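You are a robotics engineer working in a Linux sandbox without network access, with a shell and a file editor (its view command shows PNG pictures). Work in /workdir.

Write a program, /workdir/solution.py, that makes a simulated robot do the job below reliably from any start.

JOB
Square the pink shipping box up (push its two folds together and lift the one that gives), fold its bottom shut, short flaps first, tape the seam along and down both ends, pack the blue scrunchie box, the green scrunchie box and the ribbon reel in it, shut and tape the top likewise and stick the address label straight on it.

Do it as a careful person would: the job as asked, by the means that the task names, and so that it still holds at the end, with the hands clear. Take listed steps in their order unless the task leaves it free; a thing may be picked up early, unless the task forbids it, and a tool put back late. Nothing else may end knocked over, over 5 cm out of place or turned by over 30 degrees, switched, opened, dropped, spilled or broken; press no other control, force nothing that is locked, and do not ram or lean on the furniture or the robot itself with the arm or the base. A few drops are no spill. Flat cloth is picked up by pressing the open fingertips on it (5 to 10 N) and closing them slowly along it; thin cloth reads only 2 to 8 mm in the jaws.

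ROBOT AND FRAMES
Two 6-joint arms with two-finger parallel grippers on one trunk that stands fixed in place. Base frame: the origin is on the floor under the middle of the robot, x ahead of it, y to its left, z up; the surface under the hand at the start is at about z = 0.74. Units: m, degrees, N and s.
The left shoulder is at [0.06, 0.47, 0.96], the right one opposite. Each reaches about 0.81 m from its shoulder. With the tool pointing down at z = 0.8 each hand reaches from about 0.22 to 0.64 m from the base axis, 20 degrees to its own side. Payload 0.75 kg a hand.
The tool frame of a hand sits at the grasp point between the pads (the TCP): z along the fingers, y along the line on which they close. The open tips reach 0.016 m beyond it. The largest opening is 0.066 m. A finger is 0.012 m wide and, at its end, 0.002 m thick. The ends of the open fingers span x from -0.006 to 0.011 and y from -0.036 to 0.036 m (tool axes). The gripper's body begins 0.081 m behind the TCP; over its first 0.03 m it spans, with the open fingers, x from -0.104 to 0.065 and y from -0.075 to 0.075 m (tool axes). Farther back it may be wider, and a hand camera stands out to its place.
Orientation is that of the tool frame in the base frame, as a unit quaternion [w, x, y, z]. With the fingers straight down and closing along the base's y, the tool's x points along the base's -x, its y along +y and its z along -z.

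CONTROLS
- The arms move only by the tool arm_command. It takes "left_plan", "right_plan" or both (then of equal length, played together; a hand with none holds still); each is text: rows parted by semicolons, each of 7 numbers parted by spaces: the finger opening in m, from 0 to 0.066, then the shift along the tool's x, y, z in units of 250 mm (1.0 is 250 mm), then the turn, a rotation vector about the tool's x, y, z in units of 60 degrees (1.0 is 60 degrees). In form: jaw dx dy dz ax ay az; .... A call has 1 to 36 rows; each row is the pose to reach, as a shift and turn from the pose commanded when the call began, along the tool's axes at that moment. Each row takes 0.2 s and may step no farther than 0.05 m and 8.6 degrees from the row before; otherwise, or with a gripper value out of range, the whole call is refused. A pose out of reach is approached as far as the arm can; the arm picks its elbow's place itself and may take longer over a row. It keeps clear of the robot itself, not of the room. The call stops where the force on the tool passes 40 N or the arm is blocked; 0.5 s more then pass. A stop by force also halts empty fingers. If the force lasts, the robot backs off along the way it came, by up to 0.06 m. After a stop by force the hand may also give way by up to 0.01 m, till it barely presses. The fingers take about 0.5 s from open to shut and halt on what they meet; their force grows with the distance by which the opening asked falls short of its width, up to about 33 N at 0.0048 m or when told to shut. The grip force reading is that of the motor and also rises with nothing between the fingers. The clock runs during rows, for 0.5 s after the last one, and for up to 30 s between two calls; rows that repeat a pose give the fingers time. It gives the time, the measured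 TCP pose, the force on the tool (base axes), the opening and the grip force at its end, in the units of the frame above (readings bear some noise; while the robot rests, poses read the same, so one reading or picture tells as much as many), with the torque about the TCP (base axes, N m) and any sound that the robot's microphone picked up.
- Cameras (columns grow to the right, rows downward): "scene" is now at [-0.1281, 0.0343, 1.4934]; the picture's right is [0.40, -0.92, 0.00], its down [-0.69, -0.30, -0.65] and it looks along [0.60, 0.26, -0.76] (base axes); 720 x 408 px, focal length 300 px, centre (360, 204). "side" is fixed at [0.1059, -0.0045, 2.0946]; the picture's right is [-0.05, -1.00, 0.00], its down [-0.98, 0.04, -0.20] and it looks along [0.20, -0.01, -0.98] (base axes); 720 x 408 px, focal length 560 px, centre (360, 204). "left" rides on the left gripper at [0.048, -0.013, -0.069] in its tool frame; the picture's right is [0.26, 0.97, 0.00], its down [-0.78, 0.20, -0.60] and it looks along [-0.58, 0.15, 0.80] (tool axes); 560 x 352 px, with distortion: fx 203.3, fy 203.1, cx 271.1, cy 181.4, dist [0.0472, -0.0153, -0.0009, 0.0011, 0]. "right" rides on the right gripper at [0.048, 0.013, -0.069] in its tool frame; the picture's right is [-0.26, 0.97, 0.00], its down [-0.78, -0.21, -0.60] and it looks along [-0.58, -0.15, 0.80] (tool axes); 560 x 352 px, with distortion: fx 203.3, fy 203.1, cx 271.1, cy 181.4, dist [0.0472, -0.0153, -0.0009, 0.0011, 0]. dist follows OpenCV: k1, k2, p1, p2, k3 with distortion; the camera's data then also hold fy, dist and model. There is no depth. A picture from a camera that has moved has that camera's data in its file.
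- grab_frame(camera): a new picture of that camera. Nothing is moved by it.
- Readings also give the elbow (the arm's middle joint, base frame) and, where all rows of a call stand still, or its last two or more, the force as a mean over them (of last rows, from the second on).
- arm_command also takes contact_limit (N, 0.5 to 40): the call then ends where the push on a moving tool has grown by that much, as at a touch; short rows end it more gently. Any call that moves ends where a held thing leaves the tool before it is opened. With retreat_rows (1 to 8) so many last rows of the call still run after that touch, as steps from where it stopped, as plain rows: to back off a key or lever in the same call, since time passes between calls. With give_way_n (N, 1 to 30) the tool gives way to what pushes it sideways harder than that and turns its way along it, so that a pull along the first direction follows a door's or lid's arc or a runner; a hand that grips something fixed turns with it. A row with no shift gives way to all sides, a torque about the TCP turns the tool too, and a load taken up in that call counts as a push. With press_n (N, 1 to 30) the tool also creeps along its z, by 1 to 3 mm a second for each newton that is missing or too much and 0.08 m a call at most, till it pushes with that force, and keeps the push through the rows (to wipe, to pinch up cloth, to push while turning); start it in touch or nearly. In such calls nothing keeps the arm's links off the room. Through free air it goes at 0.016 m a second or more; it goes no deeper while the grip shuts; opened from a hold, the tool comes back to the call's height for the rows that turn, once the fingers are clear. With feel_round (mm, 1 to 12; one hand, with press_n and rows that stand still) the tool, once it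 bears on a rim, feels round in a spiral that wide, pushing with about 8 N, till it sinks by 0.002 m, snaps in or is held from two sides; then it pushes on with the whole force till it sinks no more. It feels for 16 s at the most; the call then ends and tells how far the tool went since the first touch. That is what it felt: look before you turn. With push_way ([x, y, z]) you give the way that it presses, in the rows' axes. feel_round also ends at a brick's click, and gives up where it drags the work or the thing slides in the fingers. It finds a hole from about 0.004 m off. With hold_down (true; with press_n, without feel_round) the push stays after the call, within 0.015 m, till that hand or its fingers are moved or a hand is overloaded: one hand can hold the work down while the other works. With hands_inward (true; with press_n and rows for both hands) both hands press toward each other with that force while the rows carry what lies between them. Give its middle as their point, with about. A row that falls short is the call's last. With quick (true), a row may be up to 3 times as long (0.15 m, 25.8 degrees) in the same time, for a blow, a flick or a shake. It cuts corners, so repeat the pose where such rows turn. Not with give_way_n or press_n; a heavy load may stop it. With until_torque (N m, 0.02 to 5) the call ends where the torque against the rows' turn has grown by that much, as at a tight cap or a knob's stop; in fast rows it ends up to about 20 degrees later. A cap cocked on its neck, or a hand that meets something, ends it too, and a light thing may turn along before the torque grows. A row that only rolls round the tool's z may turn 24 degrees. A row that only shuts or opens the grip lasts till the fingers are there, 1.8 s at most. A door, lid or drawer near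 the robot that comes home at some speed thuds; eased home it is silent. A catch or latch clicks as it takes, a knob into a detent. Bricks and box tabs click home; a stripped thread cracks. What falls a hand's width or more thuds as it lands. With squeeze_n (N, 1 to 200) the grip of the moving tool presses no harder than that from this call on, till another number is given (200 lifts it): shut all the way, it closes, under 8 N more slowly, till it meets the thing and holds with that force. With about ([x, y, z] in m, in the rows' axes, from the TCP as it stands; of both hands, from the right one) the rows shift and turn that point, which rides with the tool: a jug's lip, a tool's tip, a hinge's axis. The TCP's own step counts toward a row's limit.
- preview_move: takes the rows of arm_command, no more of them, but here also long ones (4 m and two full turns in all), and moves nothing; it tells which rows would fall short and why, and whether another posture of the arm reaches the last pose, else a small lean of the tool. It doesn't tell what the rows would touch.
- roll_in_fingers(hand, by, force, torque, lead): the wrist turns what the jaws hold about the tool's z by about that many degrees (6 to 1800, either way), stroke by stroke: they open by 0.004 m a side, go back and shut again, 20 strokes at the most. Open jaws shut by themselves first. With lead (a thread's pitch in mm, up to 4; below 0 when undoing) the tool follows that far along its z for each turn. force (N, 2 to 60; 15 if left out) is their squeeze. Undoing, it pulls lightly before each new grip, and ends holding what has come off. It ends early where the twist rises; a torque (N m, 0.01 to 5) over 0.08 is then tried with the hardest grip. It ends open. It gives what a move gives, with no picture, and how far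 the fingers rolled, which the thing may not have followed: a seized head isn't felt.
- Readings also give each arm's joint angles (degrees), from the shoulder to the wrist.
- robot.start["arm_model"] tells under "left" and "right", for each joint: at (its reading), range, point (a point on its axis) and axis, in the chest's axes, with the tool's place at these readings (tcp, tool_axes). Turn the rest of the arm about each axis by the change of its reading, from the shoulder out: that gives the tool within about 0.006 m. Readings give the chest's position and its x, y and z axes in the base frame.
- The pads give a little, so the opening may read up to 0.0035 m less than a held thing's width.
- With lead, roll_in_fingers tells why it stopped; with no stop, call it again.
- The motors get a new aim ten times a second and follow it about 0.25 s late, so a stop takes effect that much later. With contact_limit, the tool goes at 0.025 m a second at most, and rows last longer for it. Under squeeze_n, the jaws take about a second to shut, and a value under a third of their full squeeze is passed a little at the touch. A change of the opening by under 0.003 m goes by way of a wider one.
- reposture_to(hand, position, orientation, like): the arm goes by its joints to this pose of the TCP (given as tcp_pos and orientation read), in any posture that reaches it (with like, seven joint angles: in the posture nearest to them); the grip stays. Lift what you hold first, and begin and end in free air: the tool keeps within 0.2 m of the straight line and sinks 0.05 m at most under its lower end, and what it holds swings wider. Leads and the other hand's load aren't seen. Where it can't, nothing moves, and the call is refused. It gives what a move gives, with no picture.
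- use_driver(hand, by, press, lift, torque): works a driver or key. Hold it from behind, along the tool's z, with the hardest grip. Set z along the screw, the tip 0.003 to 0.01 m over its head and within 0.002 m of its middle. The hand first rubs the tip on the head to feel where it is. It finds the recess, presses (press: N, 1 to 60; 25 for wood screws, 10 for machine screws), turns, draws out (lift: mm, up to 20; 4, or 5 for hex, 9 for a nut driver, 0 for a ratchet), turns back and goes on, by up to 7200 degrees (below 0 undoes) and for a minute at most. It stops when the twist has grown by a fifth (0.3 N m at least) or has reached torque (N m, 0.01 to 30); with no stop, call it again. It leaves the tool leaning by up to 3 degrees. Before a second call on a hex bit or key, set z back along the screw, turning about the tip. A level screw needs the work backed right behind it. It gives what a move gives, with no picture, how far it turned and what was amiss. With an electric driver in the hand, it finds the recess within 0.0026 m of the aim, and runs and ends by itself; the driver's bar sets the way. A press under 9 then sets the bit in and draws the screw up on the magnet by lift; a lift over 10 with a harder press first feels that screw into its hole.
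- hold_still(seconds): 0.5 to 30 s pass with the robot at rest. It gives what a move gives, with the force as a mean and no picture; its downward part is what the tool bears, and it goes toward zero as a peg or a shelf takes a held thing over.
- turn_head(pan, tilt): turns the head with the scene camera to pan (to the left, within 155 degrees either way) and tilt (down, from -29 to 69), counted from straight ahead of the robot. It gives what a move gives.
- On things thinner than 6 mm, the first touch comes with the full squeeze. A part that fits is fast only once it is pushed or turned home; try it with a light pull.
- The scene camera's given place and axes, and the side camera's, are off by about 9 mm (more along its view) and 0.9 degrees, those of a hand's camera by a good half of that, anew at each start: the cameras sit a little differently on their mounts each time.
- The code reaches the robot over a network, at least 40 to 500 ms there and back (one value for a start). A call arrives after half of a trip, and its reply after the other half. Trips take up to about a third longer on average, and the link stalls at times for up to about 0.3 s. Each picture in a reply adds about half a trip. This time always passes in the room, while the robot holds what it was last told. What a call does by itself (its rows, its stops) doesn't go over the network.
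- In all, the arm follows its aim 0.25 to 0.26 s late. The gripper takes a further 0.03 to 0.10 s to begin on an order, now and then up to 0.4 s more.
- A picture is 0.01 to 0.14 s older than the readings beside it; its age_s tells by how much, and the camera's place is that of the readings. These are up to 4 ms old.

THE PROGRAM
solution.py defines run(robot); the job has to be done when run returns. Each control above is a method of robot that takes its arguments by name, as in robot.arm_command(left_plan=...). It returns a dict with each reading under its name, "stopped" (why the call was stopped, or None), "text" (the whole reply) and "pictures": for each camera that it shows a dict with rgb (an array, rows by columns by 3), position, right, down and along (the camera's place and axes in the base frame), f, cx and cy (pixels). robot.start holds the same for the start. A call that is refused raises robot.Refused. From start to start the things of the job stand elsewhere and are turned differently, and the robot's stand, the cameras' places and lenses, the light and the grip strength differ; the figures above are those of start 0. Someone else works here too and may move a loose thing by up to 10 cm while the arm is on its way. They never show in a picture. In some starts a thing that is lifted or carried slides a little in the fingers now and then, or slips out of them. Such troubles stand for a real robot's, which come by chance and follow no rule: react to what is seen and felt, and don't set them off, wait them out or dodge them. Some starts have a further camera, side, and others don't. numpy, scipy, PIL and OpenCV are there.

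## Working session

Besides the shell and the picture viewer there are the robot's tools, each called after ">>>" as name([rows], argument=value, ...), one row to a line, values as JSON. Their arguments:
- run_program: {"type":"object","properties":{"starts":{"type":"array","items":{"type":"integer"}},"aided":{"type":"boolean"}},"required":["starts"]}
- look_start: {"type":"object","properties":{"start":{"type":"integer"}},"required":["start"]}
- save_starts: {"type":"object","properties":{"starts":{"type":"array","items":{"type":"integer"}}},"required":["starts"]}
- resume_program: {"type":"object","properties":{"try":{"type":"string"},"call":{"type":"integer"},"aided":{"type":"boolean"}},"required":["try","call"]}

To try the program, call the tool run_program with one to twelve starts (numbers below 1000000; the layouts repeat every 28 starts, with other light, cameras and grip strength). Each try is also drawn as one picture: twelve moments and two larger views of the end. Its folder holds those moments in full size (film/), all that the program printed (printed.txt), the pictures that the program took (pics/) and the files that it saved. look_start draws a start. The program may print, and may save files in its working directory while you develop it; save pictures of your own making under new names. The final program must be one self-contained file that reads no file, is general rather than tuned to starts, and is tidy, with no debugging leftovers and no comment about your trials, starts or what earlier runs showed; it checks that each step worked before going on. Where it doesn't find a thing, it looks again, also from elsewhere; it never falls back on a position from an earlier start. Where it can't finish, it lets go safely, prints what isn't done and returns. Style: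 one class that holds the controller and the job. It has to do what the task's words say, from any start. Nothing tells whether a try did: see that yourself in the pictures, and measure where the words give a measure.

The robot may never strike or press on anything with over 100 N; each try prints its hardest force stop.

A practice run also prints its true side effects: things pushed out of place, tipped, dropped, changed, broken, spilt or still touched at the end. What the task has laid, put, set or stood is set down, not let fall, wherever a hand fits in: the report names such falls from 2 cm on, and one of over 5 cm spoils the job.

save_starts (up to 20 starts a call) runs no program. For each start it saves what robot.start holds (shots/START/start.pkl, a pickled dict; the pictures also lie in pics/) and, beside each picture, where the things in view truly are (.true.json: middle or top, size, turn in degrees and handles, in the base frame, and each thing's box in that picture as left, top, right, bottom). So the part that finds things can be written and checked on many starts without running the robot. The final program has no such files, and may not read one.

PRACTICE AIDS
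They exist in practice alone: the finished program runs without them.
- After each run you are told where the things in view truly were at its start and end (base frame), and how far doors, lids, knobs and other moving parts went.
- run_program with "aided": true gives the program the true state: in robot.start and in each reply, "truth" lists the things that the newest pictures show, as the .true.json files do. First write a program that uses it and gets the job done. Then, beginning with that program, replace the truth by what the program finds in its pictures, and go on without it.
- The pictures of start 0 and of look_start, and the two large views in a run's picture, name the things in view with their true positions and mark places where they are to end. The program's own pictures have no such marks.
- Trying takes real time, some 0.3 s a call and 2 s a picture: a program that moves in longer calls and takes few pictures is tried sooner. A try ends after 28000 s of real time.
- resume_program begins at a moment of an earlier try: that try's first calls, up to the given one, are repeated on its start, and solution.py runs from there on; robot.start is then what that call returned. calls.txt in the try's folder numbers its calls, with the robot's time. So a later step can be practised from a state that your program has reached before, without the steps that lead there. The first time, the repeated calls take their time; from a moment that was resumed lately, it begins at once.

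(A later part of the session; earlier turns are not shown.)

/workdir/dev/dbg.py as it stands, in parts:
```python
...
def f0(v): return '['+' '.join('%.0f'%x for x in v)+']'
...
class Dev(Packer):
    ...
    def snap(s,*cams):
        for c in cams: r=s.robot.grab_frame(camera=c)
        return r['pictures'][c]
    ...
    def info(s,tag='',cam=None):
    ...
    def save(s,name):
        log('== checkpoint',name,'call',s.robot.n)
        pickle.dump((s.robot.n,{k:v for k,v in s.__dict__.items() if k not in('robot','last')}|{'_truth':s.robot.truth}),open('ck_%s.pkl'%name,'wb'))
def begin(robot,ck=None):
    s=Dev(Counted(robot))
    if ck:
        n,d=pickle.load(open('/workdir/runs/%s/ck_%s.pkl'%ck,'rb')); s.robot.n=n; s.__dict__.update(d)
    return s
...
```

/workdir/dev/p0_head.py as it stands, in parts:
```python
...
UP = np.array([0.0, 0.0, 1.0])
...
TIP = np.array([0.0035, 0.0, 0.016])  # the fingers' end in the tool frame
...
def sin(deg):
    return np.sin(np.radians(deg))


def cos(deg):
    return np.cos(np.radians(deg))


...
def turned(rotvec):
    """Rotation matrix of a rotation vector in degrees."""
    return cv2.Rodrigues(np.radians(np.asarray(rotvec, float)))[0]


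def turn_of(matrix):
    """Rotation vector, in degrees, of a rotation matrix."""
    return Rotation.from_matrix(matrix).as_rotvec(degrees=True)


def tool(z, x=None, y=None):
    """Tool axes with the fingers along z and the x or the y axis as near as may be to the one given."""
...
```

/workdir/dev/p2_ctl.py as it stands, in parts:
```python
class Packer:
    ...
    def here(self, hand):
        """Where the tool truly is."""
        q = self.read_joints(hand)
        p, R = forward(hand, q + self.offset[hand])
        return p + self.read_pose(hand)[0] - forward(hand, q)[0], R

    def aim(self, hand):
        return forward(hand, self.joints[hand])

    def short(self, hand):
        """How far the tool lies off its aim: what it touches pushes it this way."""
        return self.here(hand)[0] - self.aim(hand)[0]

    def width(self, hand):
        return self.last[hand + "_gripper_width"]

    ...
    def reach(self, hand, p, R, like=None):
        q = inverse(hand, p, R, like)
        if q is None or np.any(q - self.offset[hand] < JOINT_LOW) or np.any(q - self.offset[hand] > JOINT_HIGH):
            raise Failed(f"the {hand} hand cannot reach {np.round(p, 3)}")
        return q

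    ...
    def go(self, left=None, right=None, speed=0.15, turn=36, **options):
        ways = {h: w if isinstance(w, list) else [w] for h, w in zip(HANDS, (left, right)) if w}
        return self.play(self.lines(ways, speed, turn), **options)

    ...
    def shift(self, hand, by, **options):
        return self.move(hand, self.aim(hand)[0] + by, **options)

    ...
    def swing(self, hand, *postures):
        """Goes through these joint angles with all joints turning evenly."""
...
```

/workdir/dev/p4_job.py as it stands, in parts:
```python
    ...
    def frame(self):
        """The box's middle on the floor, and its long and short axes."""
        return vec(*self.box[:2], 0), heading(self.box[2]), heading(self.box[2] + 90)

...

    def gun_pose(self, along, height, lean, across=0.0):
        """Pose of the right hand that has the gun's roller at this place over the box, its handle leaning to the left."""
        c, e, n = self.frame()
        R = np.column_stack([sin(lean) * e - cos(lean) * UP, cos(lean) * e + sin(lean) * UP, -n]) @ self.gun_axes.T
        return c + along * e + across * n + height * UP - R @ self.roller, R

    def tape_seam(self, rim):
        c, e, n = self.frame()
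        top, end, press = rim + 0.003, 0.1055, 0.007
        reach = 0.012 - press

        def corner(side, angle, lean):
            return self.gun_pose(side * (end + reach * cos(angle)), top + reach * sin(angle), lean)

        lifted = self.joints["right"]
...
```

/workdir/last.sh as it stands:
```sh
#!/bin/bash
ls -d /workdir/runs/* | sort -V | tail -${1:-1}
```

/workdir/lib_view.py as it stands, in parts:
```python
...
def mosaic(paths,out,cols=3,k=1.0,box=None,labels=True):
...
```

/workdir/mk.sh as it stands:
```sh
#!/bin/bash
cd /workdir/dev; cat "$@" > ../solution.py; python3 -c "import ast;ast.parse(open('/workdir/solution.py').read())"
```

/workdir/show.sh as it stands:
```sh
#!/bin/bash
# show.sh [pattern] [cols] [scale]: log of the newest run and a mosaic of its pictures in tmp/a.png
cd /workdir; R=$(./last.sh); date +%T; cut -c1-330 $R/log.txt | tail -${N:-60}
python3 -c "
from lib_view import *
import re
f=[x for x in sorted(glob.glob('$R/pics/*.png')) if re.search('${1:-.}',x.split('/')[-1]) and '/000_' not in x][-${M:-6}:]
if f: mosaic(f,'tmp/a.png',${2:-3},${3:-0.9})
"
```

View /workdir/tmp/a.png

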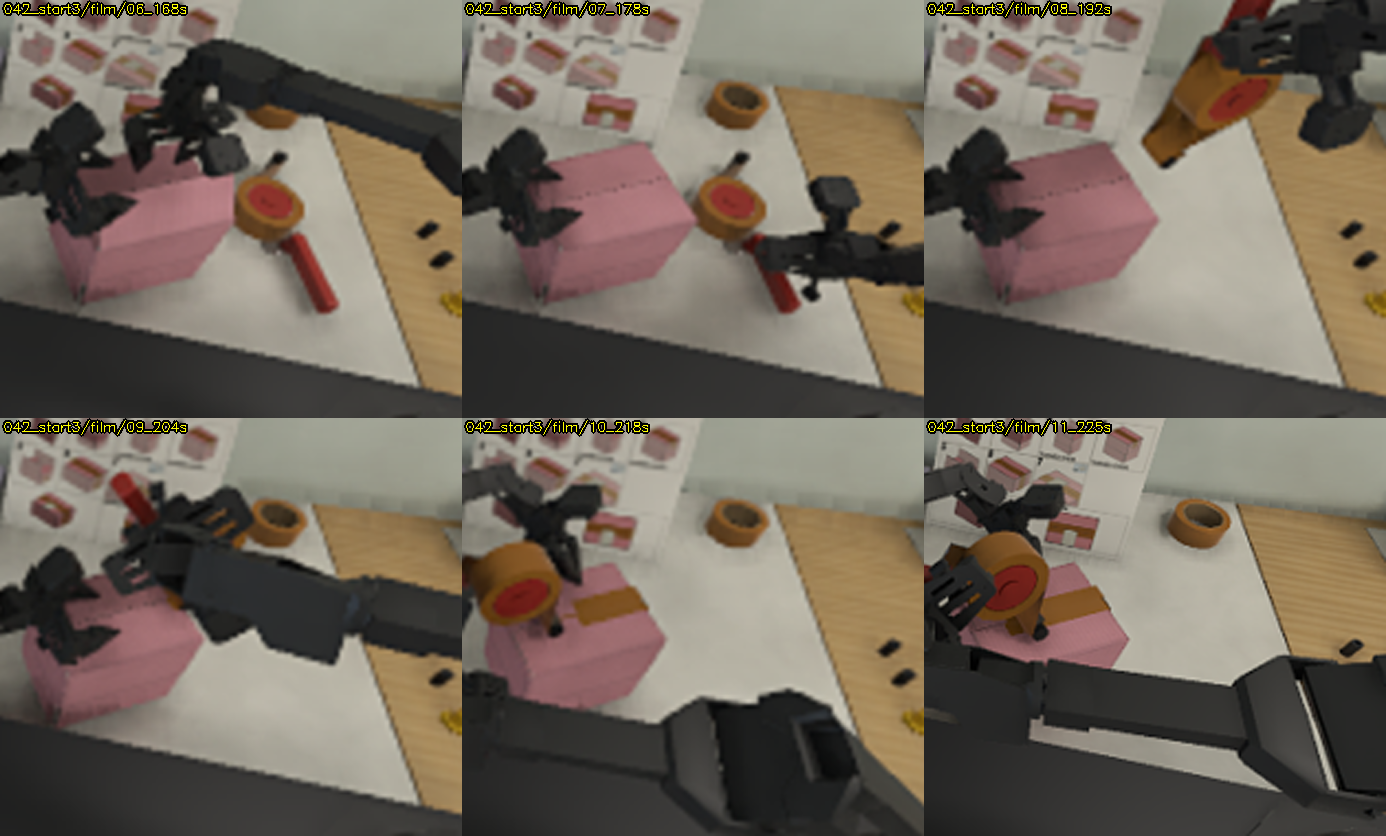

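```bash
cd /workdir/dev
python3 - <<'E'
s=open('p4_job.py').read()
a=s.index('    def gun_pose'); b=s.index('    def tape_seam')
s=s[:a]+'''    def gun_pose(self, along, height, lean, push=(0, 0)):
        """Pose of the right hand that has the gun's roller at this place over the seam, pushing with this force."""
        c, e, n = self.frame()
        R = np.column_stack([sin(lean) * e - cos(lean) * UP, cos(lean) * e + sin(lean) * UP, -n]) @ self.gun_axes.T
        force, arm = push[0] * e + push[1] * UP, R @ self.roller
        bend = np.degrees(np.cross(arm, force) / 7)
        return c + along * e + height * UP - arm + force / 1300, turned(bend) @ R

'''+s[b:]
open('p4_job.py','w').write(s)
E
cat > e19.py <<'E'
def run(robot):
    s=begin(robot,('042_start3','e')); s.verbose=False
    c,e,n=s.frame(); top,end,r=0.915,0.1055,0.012
    def rep(tag):
        p,R=s.here('right'); q=p+R@s.roller-c; a,A=s.aim('right')
        s.info('%s rigid roller e %.1f n %.1f z %.1f rot %.1f w%.1f L %s'%(tag,q@e*1e3,q@n*1e3,(q[2]-top)*1e3,turn_of(R@A.T)@-n,s.width('right')*1e3,f0(s.short('left')*1e3)))
    s.shift('left',-0.01*UP)
    s.go(right=s.gun_pose(end+r,top-0.05,6,(-3,0)),speed=0.03); rep('wall 3')
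    s.go(right=s.gun_pose(end+r,top-0.03,6,(-3,0)),speed=0.03); rep('up')
    s.go(right=s.gun_pose(end+r,top-0.03,6,(-5,0)),speed=0.03); rep('wall 5')
    s.go(right=s.gun_pose(end+r,top-0.0,6,(-5,0)),speed=0.03); rep('up'); s.save('a')
    s.go(right=s.gun_pose(end+r*0.7,top+r*0.7,8,(-3,0)),speed=0.03); rep('corner')
    s.go(right=s.gun_pose(end,top+r,10,(-2,0)),speed=0.03); rep('crest')
    s.go(right=s.gun_pose(end-0.015,top+r,14,(0,-8)),speed=0.03); rep('top')
    s.go(right=s.gun_pose(0.03,top+r,25,(0,-8)),speed=0.04); rep('top'); s.snap('scene')
    slant = tool(0.5 * e - 0.5 * n - 0.7 * UP, x=-UP)
    spot = c - 0.02 * e + 0.056 * n + top * UP - slant @ TIP
    s.shift("left", 0.055 * UP)
    s.swing("left", s.reach("left", spot + 0.05 * UP - 0.03 * e + 0.02 * n, slant))
    s.go(left=[(spot + 0.02 * UP, slant, 0.0), (spot - 0.012 * UP,)], speed=0.05)
    s.go(right=s.gun_pose(-0.06,top+r,30,(0,-8)),speed=0.04); rep('top')
    s.go(right=[s.gun_pose(-0.09,top+r,45,(0,-7)),s.gun_pose(-0.1,top+r,60,(0,-6))],speed=0.04,turn=20); rep('edge'); s.snap('scene'); s.save('f')
    s.go(right=s.gun_pose(-end-r*0.7,top+r*0.7,60,(3.5,-3.5)),speed=0.03); rep('corner')
    s.go(right=s.gun_pose(-end-r,top-0.003,60,(5,0)),speed=0.03); rep('wall')
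    s.go(right=s.gun_pose(-end-r,top-0.05,60,(5,0)),speed=0.03); rep('down'); s.save('g')
    s.go(right=s.gun_pose(-end-r-0.006,top-0.05,45,(2,0)),speed=0.03); rep('tilt')
    s.go(right=[s.gun_pose(-end-0.04,top-0.04,35),s.gun_pose(-end-0.03,top+0.04,20),s.gun_pose(0,top+0.06,20),s.gun_pose(0.1,top+0.06,10)],speed=0.08); rep('away')
    s.snap('scene','side','left'); s.save('h')
E
../mk.sh p0_head.py p2_ctl.py p4_job.py dbg.py e19.py; python3 dry.py 042_start3 e | tail -8
```

```text
dry ok, t 38
```

>>> resume_program(try="042_start3", call=105, aided=true)

```text
start 3: the program ran to its end; ended at 242 s after 24 calls; force stops 0; side effects: order box back bottom is still touched; order gun is still touched; picture: runs/043_start3/film.png
truly, at the start (base frame, m): pink shipping box middle [0.402, 0.024, 0.742], turned -85.0 degrees; scrunchie box middle [0.341, 0.204, 0.757], turned -80.0 degrees; pink shipping box inside top [0.36, 0.02, 0.818], turned -85.0 degrees; scrunchie box middle [0.426, 0.267, 0.757], turned -85.0 degrees; ribbon reel middle [0.524, 0.184, 0.753], turned -153.0 degrees; address label middle [0.596, 0.204, 0.816], turned -77.0 degrees; pink shipping box left bottom flap middle [0.317, 0.047, 0.748], turned to 0.0 degrees (shut 90.0, open 0.0); pink shipping box front bottom flap middle [0.316, 0.017, 0.742], turned to 0.0 degrees (shut 90.0, open 0.0); pink shipping box back bottom flap middle [0.328, -0.133, 0.751], turned to 0.0 degrees (shut 90.0, open 0.0); pink shipping box left wall middle [0.399, 0.054, 0.748], turned to 2.0 degrees (shut 90.0, open 0.0); pink shipping box back wall middle [0.414, -0.126, 0.751], turned to 178.0 degrees (shut 90.0, open 0.0); pink shipping box left top flap middle [0.481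, 0.06, 0.748], turned to 0.0 degrees (shut 90.0, open 0.0); pink shipping box front top flap middle [0.488, 0.031, 0.742], turned to 0.0 degrees (shut 90.0, open 0.0); pink shipping box back top flap middle [0.5, -0.119, 0.751], turned to 0.0 degrees (shut 90.0, open 0.0); label feeder middle [0.647, 0.216, 0.777], turned -77.0 degrees; yellow rag middle [0.543, 0.608, 0.863], its own corners [[0.454, 0.68, 0.863], [0.472, 0.523, 0.863], [0.628, 0.538, 0.866], [0.611, 0.694, 0.863]], 100% lying open
truly, at the end (base frame, m): pink shipping box middle [0.283, -0.174, 0.864], turned -62.0 degrees; scrunchie box middle [0.338, 0.217, 0.757], turned -80.0 degrees; pink shipping box inside top [0.35, -0.137, 0.906], turned -62.0 degrees; scrunchie box middle [0.426, 0.267, 0.757], turned -85.0 degrees; ribbon reel middle [0.524, 0.184, 0.753], turned -153.0 degrees; address label middle [0.596, 0.204, 0.816], turned -77.0 degrees; pink shipping box back bottom flap middle [0.387, -0.124, 0.912], turned to 90.3 degrees (shut 90.0, open 0.0); pink shipping box back wall middle [0.421, -0.106, 0.864], turned to 92.6 degrees (shut 90.0, open 0.0); red tape gun middle [0.408, -0.261, 1.114], turned -66.0 degrees; pink shipping box left bottom flap middle [0.318, -0.08, 0.908], turned to 90.0 degrees (shut 90.0, open 0.0); pink shipping box front bottom flap middle [0.316, -0.155, 0.912], turned to 90.2 degrees (shut 90.0, open 0.0); pink shipping box right bottom flap middle [0.386, -0.2, 0.908], turned to 90.0 degrees (shut 90.0, open 0.0); pink shipping box left wall middle [0.301, -0.046, 0.864], turned to 87.4 degrees (shut 90.0, open 0.0); pink shipping box right wall middle [0.402, -0.234, 0.864], turned to 87.4 degrees (shut 90.0, open 0.0); pink shipping box back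 top flap middle [0.42, -0.106, 0.778], turned to 0.3 degrees (shut 90.0, open 0.0); pink shipping box left top flap middle [0.301, -0.045, 0.782], turned to -0.6 degrees (shut 90.0, open 0.0)
truly, parts that move: pink shipping box left bottom flap turns from 90 (shut) to 0 (open) degrees: 0 at the start, 0 to 97.3 on the way, 90 at the end; pink shipping box front bottom flap turns from 90 (shut) to 0 (open) degrees: 0 at the start, -0.3 to 90.3 on the way, 90.2 at the end; pink shipping box back bottom flap turns from 90 (shut) to 0 (open) degrees: 0 at the start, -0.6 to 90.3 on the way, 90.3 at the end; pink shipping box left wall turns from 90 (shut) to 0 (open) degrees: 2 at the start, 2 to 89.1 on the way, 87.4 at the end; pink shipping box back wall turns from 90 (shut) to 0 (open) degrees: 178 at the start, 90.9 to 178 on the way, 92.6 at the end; pink shipping box left top flap turns from 90 (shut) to 0 (open) degrees: 0 at the start, -0.7 to 0 on the way, -0.6 at the end; pink shipping box front top flap turns from 90 (shut) to 0 (open) degrees: 0 at the start, 0 to 0.9 on the way, 0.8 at the end; pink shipping box back top flap turns from 90 (shut) to 0 (open) degrees: 0 at the start, -0.4 to 3.2 on the way, 0.3 at the end
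```

```bash
cd /workdir && ./show.sh xx | sed 's/red tape gun/G/; s/ [A-Z][tb]=[-0-9.]*//g' | cut -c1-230;  R=$(./last.sh); python3 -c "
from lib_view import *
f=sorted(glob.glob('$R/pics/*scene.png'))[-3:]; mosaic(f,'tmp/a.png',3,2.5,(350,160,540,330))"
```

```text
13:48:52
    wall 3 rigid roller e 117.1 n -4.2 z -54.2 rot 3.4 w22.6 L [3 -3 23] BOX [0.286 -0.184 0.864] yaw -63.0 tilt 90 G [0.423, -0.29, 1.004] yaw -77.0 tilt 88 Lw=87.4
   >> heard: rip
    up rigid roller e 114.7 n -3.8 z -35.2 rot 2.6 w22.5 L [3 -3 23] BOX [0.287 -0.182 0.864] yaw -62.0 tilt 90 G [0.423, -0.29, 1.023] yaw -69.0 tilt 89 Lw=87.4
    wall 5 rigid roller e 102.6 n -3.4 z -33.2 rot 2.6 w22.7 L [3 -3 23] BOX [0.283 -0.173 0.864] yaw -62.0 tilt 90 G [0.421, -0.286, 1.022] yaw -68.0 tilt 90 Lw=87.4
   >> heard: rip
    up rigid roller e 102.1 n -1.1 z -2.7 rot 2.3 w22.7 L [3 -3 23] BOX [0.283 -0.173 0.864] yaw -62.0 tilt 90 G [0.423, -0.286, 1.052] yaw -68.0 tilt 90 Lw=87.4
== checkpoint a call 110
    corner rigid roller e 103.7 n 0.0 z 5.9 rot 0.9 w22.2 L [3 -3 23] BOX [0.283 -0.173 0.864] yaw -62.0 tilt 90 G [0.42, -0.277, 1.063] yaw -58.0 tilt 91 Lw=87.4
    crest rigid roller e 102.3 n -0.3 z 9.0 rot 1.3 w22.1 L [3 -3 23] BOX [0.283 -0.173 0.864] yaw -62.0 tilt 90 G [0.415, -0.267, 1.068] yaw -58.0 tilt 91 Lw=87.4
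   >> heard: rip
    top rigid roller e 103.3 n 1.3 z 5.5 rot 2.3 w22.1 L [3 -3 23] BOX [0.283 -0.173 0.864] yaw -62.0 tilt 90 G [0.407, -0.25, 1.068] yaw -60.0 tilt 91 Lw=87.4
   >> heard: rip
    top rigid roller e 27.4 n 4.8 z 7.7 rot 1.3 w23.7 L [3 -3 23] BOX [0.283 -0.173 0.864] yaw -62.0 tilt 90 G [0.364, -0.168, 1.073] yaw -63.0 tilt 90 Lw=87.5
   >> heard: rip, rip, rip
    top rigid roller e -67.0 n 5.2 z 7.2 rot 0.7 w23.4 L [1 -3 18] BOX [0.283 -0.174 0.864] yaw -62.0 tilt 90 G [0.315, -0.077, 1.072] yaw -62.0 tilt 90 Lw=87.5
   >> heard: rip
    edge rigid roller e -109.5 n 3.1 z -1.0 rot 1.2 w23.3 L [1 -3 18] BOX [0.283 -0.174 0.864] yaw -62.0 tilt 90 G [0.264, 0.022, 1.04] yaw -63.0 tilt 89 Lw=87.5
== checkpoint f call 121
    corner rigid roller e -110.1 n 1.4 z 5.2 rot 0.0 w22.7 L [1 -3 18] BOX [0.283 -0.174 0.864] yaw -62.0 tilt 90 G [0.258, 0.032, 1.035] yaw -63.0 tilt 90 Lw=87.5
    wall rigid roller e -103.0 n 0.5 z 10.4 rot -0.2 w22.0 L [1 -3 18] BOX [0.283 -0.174 0.864] yaw -62.0 tilt 90 G [0.256, 0.034, 1.029] yaw -63.0 tilt 90 Lw=87.5
   >> heard: rip
    down rigid roller e -96.1 n 4.4 z -14.9 rot 3.3 w24.6 L [1 -3 18] BOX [0.282 -0.174 0.864] yaw -62.0 tilt 90 G [0.257, 0.036, 1.005] yaw -63.0 tilt 88 Lw=87.5
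== checkpoint g call 124
    tilt rigid roller e -105.5 n 7.5 z -17.2 rot 3.0 w25.5 L [1 -3 18] BOX [0.282 -0.174 0.864] yaw -62.0 tilt 90 G [0.27, 0.01, 1.035] yaw -63.0 tilt 83 Lw=87.5
   >> heard: rip, snap
    away rigid roller e 99.2 n 1.7 z 57.7 rot 0.2 w21.8 L [1 -3 18] BOX [0.283 -0.174 0.864] yaw -62.0 tilt 90 G [0.408, -0.26, 1.115] yaw -65.0 tilt 90 Lw=87.4
== checkpoint h call 129
```

View /workdir/tmp/a.png

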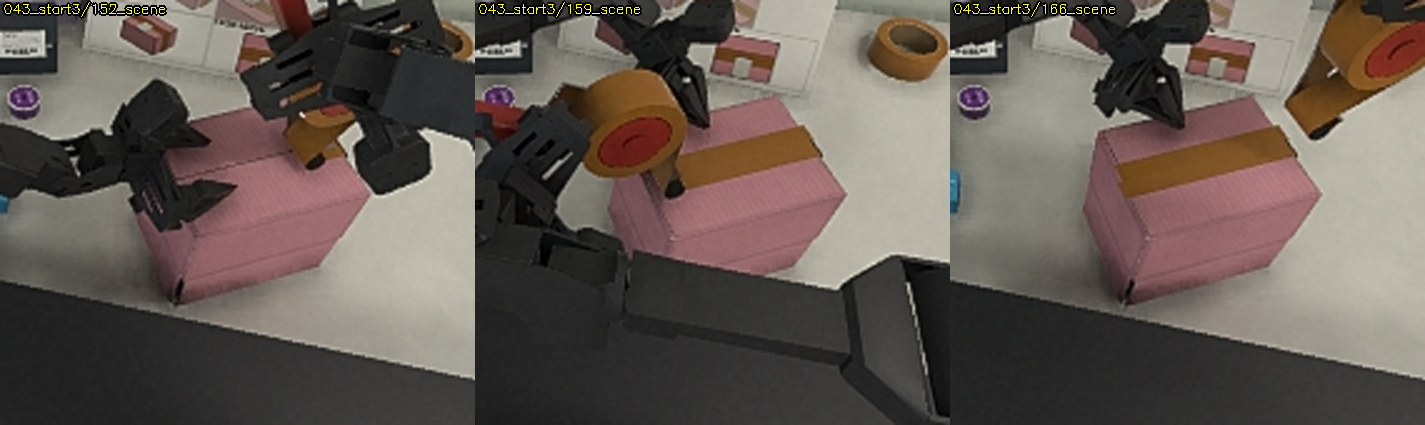

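```bash
cd /workdir; ls; ls dev; cat mk.sh show.sh last.sh
```

```text
dev
last.sh
lib_view.py
mk.sh
pics
runs
shots
show.sh
solution.py
start0
tmp
base.py
calfit.py
calfit2.py
calfit3.py
dbg.py
dry.py
e1.py
e10.py
e11.py
e12.py
e13.py
e14.py
e15.py
e16.py
e17.py
e18.py
e19.py
e2.py
e3.py
e4.py
e5.py
e6.py
e7.py
e8.py
e9.py
geo.py
handview.py
layouts.py
p0_head.py
p2_ctl.py
p4_job.py
t1.py
t2.py
t3.py
tc.py
#!/bin/bash
cd /workdir/dev; cat "$@" > ../solution.py; python3 -c "import ast;ast.parse(open('/workdir/solution.py').read())"
#!/bin/bash
# show.sh [pattern] [cols] [scale]: log of the newest run and a mosaic of its pictures in tmp/a.png
cd /workdir; R=$(./last.sh); date +%T; cut -c1-330 $R/log.txt | tail -${N:-60}
python3 -c "
from lib_view import *
import re
f=[x for x in sorted(glob.glob('$R/pics/*.png')) if re.search('${1:-.}',x.split('/')[-1]) and '/000_' not in x][-${M:-6}:]
if f: mosaic(f,'tmp/a.png',${2:-3},${3:-0.9})
"
#!/bin/bash
ls -d /workdir/runs/* | sort -V | tail -${1:-1}
```

```bash
cd /workdir/dev; cat p0_head.py p2_ctl.py
```

```text
"""Squares, tapes, packs and labels the pink shipping box."""
import re

import cv2
import numpy as np
from scipy.ndimage import map_coordinates
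from scipy.optimize import least_squares
from scipy.spatial.transform import Rotation

HANDS = ("left", "right")
TABLE = 0.74
UP = np.array([0.0, 0.0, 1.0])
OPEN = 0.066
TIP = np.array([0.0035, 0.0, 0.016])  # the fingers' end in the tool frame

# Arms: six joints (waist, shoulder, elbow, forearm roll, wrist pitch, wrist roll), in degrees.
SHOULDER = {"left": np.array([0.06, 0.47, 0.96]), "right": np.array([0.06, -0.47, 0.96])}
MIRROR = {"left": -1, "right": 1}
JOINT_LOW = np.array([-175.0, -104, 2, -175, -105, -175])
JOINT_HIGH = np.array([175.0, 70, 178, 175, 126, 175])
FLANGE = np.array([[0.0, 0, 1], [0, 1, 0], [-1, 0, 0]])
SAG = np.array([0, 0.2, 0.08, 0.55, 0.5, 0])  # degrees per N m
DRAG = np.array([0.2, 0.62, 0.55, 0.28, 0.34, 0.27])  # degrees by which a moving joint trails
DRAG_PER_LOAD = np.array([0, 0.08, 0, 0, 0, 0])


def vec(*parts):
    return np.array(parts, float)


def unit(v):
    v = np.asarray(v, float)
    return v / np.linalg.norm(v, axis=-1, keepdims=True)


def sin(deg):
    return np.sin(np.radians(deg))


def cos(deg):
    return np.cos(np.radians(deg))


def wrap(deg, period=360):
    return (deg + period / 2) % period - period / 2


def heading(deg):
    return vec(cos(deg), sin(deg), 0)


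def bearing(v):
    return float(np.degrees(np.arctan2(v[1], v[0])))


def rx(deg):
    return np.array([[1, 0, 0], [0, cos(deg), -sin(deg)], [0, sin(deg), cos(deg)]])


def ry(deg):
    return np.array([[cos(deg), 0, sin(deg)], [0, 1, 0], [-sin(deg), 0, cos(deg)]])


def rz(deg):
    return np.array([[cos(deg), -sin(deg), 0], [sin(deg), cos(deg), 0], [0, 0, 1]])


def turned(rotvec):
    """Rotation matrix of a rotation vector in degrees."""
    return cv2.Rodrigues(np.radians(np.asarray(rotvec, float)))[0]


def turn_of(matrix):
    """Rotation vector, in degrees, of a rotation matrix."""
    return Rotation.from_matrix(matrix).as_rotvec(degrees=True)


def tool(z, x=None, y=None):
    """Tool axes with the fingers along z and the x or the y axis as near as may be to the one given."""
    z = unit(z)
    if x is None:
        x = np.cross(y, z)
    x = unit(x - z * (z @ x))
    return np.column_stack([x, np.cross(z, x), z])


def blend(a, b, t):
    """The pose a fraction t of the way from pose a to pose b."""
    return a[0] + t * (b[0] - a[0]), a[1] @ turned(t * turn_of(a[1].T @ b[1]))


def links(hand, q):
    """Tool position and axes, elbow, wrist and joint axes of an arm."""
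    side = MIRROR[hand]
    waist = rz(side * q[0])
    elbow = SHOULDER[hand] + waist @ ry(q[1]) @ vec(0.06, 0, 0.3)
    forearm = waist @ ry(q[1] + q[2] - 90)
    wrist = elbow + 0.3 * forearm[:, 0]
    pitched = forearm @ rx(side * q[3]) @ ry(q[4])
    axes = [side * UP, waist[:, 1], waist[:, 1], side * forearm[:, 0], pitched[:, 1], side * pitched[:, 0]]
    return wrist + 0.2 * pitched[:, 0], pitched @ rx(side * q[5]) @ FLANGE, elbow, wrist, np.array(axes)


def forward(hand, q):
    return links(hand, q)[:2]


def inverse(hand, p, R, like=None):
    """Joint angles for a tool pose (the solution nearest to like), or None beyond the arm's reach."""
    side, upper, fore = MIRROR[hand], np.hypot(0.06, 0.3), 0.3
    w = p - 0.2 * R[:, 2] - SHOULDER[hand]
    d = np.linalg.norm(w)
    if not 0.05 < d < upper + fore - 2e-4:
        return None
    rise = np.degrees(np.arcsin(w[2] / d))
    q2 = 78.69 - rise - np.degrees(np.arccos((upper**2 + d * d - fore**2) / (2 * upper * d)))
    pitch = np.degrees(np.arccos((fore**2 + d * d - upper**2) / (2 * fore * d))) - rise
    m = (rz(bearing(w)) @ ry(pitch)).T @ R @ FLANGE.T
    q4, q6 = side * bearing((-m[2, 0], m[1, 0])), side * bearing((m[0, 2], m[0, 1]))
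    q = vec(side * bearing(w), q2, pitch - q2 + 90, q4, np.degrees(np.arccos(np.clip(m[0, 0], -1, 1))), q6)
    if like is None:
        return q
    flipped = vec(*q[:3], wrap(q4 + 180), -q[4], wrap(q6 + 180))
    return min(q, flipped, key=lambda option: np.linalg.norm(option - like))


def joint_loads(hand, q, carried=None):
    """Torque of gravity on each joint; carried is a held thing's mass and its middle in the tool frame."""
    p, R, elbow, wrist, axes = links(hand, q)
    shoulder = SHOULDER[hand]
    masses = [(0.79, shoulder + 0.65 * (elbow - shoulder), 1), (0.73, elbow + 0.63 * (wrist - elbow), 2),
              (0.8, wrist + R @ vec(-0.005, 0, 0.08), 5)]
    if carried:
        masses.append((carried[0], p + R @ carried[1], 5))
    pivots = np.array([shoulder, shoulder, elbow, wrist, wrist, wrist])
    loads = np.zeros(6)
    for mass, middle, last in masses:
        arm = middle - pivots
        loads[:last + 1] += (9.81 * mass * (arm[:, 0] * axes[:, 1] - arm[:, 1] * axes[:, 0]))[:last + 1]
    return loads


class Failed(Exception):
    """A step did not work and cannot be mended."""


class Packer:
    def __init__(self, robot):
        self.robot = robot
        self.last = robot.start
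        self.offset = {h: np.zeros(6) for h in HANDS}  # true joint angles less the readings
        self.trim = {h: np.zeros((2, 6)) for h in HANDS}  # learnt lag of each joint, going down and up
        self.way = {h: np.zeros(6) for h in HANDS}  # which way each joint last went, -1 to 1
        self.carried = {h: None for h in HANDS}
        self.jaw = {h: OPEN for h in HANDS}
        self.joints = {h: self.read_joints(h) for h in HANDS}  # true angles aimed at
        self.sent = {h: self.read_pose(h) for h in HANDS}  # the pose that the robot was told
        self.setup()

    # ------------------------------------------------------------------ arm control

    def read_joints(self, hand):
        return np.delete(np.array(self.last[hand + "_joint angles"], float), 2)

    def read_pose(self, hand):
        w, x, y, z = self.last[hand + "_orientation"]
        return vec(*self.last[hand + "_tcp_pos"]), Rotation.from_quat([x, y, z, w]).as_matrix()

    def here(self, hand):
        """Where the tool truly is."""
        q = self.read_joints(hand)
        p, R = forward(hand, q + self.offset[hand])
        return p + self.read_pose(hand)[0] - forward(hand, q)[0], R

    def aim(self, hand):
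        return forward(hand, self.joints[hand])

    def short(self, hand):
        """How far the tool lies off its aim: what it touches pushes it this way."""
        return self.here(hand)[0] - self.aim(hand)[0]

    def width(self, hand):
        return self.last[hand + "_gripper_width"]

    def command_for(self, hand, q, way):
        """The pose to ask for so that the soft joints come to the true angles q."""
        loads = joint_loads(hand, q, self.carried[hand])
        down, up = self.trim[hand]
        lag = SAG * loads - way * (DRAG + DRAG_PER_LOAD * np.abs(loads)) + (up + down + way * (up - down)) / 2
        asked = q - self.offset[hand] - lag
        asked[2] = max(asked[2], 14.0)
        return forward(hand, asked)

    def reach(self, hand, p, R, like=None):
        q = inverse(hand, p, R, like)
        if q is None or np.any(q - self.offset[hand] < JOINT_LOW) or np.any(q - self.offset[hand] > JOINT_HIGH):
            raise Failed(f"the {hand} hand cannot reach {np.round(p, 3)}")
        return q

    def play(self, tracks, **options):
        """Runs tracks (hand: list of true joint angles and opening) together. False if the robot stopped."""
        count = max(len(track) for track in tracks.values())
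        state = {h: (self.sent[h], self.joints[h], self.way[h], self.jaw[h]) for h in tracks}
        rows = []
        for k in range(count):
            goal, parts = {}, 1
            for hand, track in tracks.items():
                q, jaw = track[min(k, len(track) - 1)]
                pose, before, way, _ = state[hand]
                way = np.clip(way + 6 * (q - before) / DRAG, -1, 1)
                goal[hand] = (self.command_for(hand, q, way), q, way, jaw)
                parts = max(parts, np.linalg.norm(goal[hand][0][0] - pose[0]) / 0.048,
                            np.linalg.norm(turn_of(pose[1].T @ goal[hand][0][1])) / 8.4)
            parts = int(np.ceil(parts))
            for i in range(1, parts + 1):
                rows.append({h: (blend(state[h][0], goal[h][0], i / parts), *goal[h][1:]) for h in tracks})
            state = goal
        calls = int(np.ceil(len(rows) / 36))
        for k in range(calls):
            if not self.send(rows[k * len(rows) // calls:(k + 1) * len(rows) // calls], options):
                return False
        return True

    def send(self, rows, options):
        plans, begun = {}, dict(self.sent)
        for hand in rows[0]:
            p0, R0 = self.sent[hand]
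            numbers = [(jaw, *(R0.T @ (p - p0) / 0.25), *(turn_of(R0.T @ R) / 60))
                       for (p, R), _, _, jaw in (row[hand] for row in rows)]
            plans[hand + "_plan"] = "; ".join(" ".join(f"{x:.5f}" for x in row) for row in numbers)
        self.last = self.robot.arm_command(**plans, **options)
        for hand in rows[0]:
            self.sent[hand], self.joints[hand], self.way[hand], self.jaw[hand] = rows[-1][hand]
        self.trace(rows[0])
        if not self.last["stopped"]:
            return True
        for hand in rows[0]:
            self.joints[hand] = self.read_joints(hand) + self.offset[hand]
            self.way[hand] = np.zeros(6)
            self.sent[hand] = self.command_for(hand, self.joints[hand], self.way[hand])
        return False

    def lines(self, ways, speed, turn):
        """Tracks for straight lines through (position, axes, opening); None or left out means unchanged."""
        now = {h: (*self.aim(h), self.jaw[h]) for h in ways}
        q = {h: self.joints[h] for h in ways}
        tracks = {h: [] for h in ways}
        for k in range(max(len(way) for way in ways.values())):
            goal, steps = {}, 1
            for hand, way in ways.items():
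                given = (*(way[k] if k < len(way) else ()), None, None, None)
                goal[hand] = tuple(old if new is None else new for old, new in zip(now[hand], given))
                steps = max(steps, np.linalg.norm(goal[hand][0] - now[hand][0]) / (0.2 * speed),
                            np.linalg.norm(turn_of(now[hand][1].T @ goal[hand][1])) / (0.2 * turn))
            steps = int(np.ceil(steps - 1e-6))
            for hand in ways:
                for i in range(1, steps + 1):
                    q[hand] = self.reach(hand, *blend(now[hand], goal[hand], i / steps), q[hand])
                    tracks[hand].append((q[hand], goal[hand][2]))
            now = goal
        return tracks

    def go(self, left=None, right=None, speed=0.15, turn=36, **options):
        ways = {h: w if isinstance(w, list) else [w] for h, w in zip(HANDS, (left, right)) if w}
        return self.play(self.lines(ways, speed, turn), **options)

    def move(self, hand, p=None, R=None, jaw=None, **options):
        return self.go(**{hand: (p, R, jaw)}, **options)

    def shift(self, hand, by, **options):
        return self.move(hand, self.aim(hand)[0] + by, **options)

    def grip(self, hand, jaw, **options):
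        return self.play({hand: [(self.joints[hand], jaw)] * 2}, **options)

    def learn(self, *hands):
        """After a move through free air: takes what each joint still lags into its trim."""
        for hand in hands:
            error = np.clip(self.read_joints(hand) + self.offset[hand] - self.joints[hand], -0.6, 0.6)
            self.trim[hand][0] += 0.6 * error * (self.way[hand] < -0.9)
            self.trim[hand][1] += 0.6 * error * (self.way[hand] > 0.9)

    def jump(self, hand, p, R, raised=False):
        """Goes to a pose by the joints, which also makes the commanded pose known; raised bends the wrist up."""
        q = self.reach(hand, p, R, vec(0, 0, 0, 0, -1e6 if raised else 1e6, 0))
        way = np.sign(q - self.joints[hand])
        pose = self.command_for(hand, q, way)
        x, y, z, w = Rotation.from_matrix(pose[1]).as_quat()
        self.last = self.robot.reposture_to(hand=hand, position=pose[0].tolist(),
                                            orientation=[float(v) for v in (w, x, y, z)],
                                            like=np.insert(q - self.offset[hand], 2, 0).tolist())
        self.sent[hand], self.joints[hand], self.way[hand] = pose, q, way
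        self.trace([hand])


    def swing(self, hand, *postures):
        """Goes through these joint angles with all joints turning evenly."""
        track, start = [], self.joints[hand]
        for q in postures:
            steps = int((np.abs(q - start) / (4, 4, 4, 7, 6, 7)).max()) + 1
            track += [(start + (q - start) * (i + 1) / steps, self.jaw[hand]) for i in range(steps)]
            start = q
        return self.play({hand: track})
```

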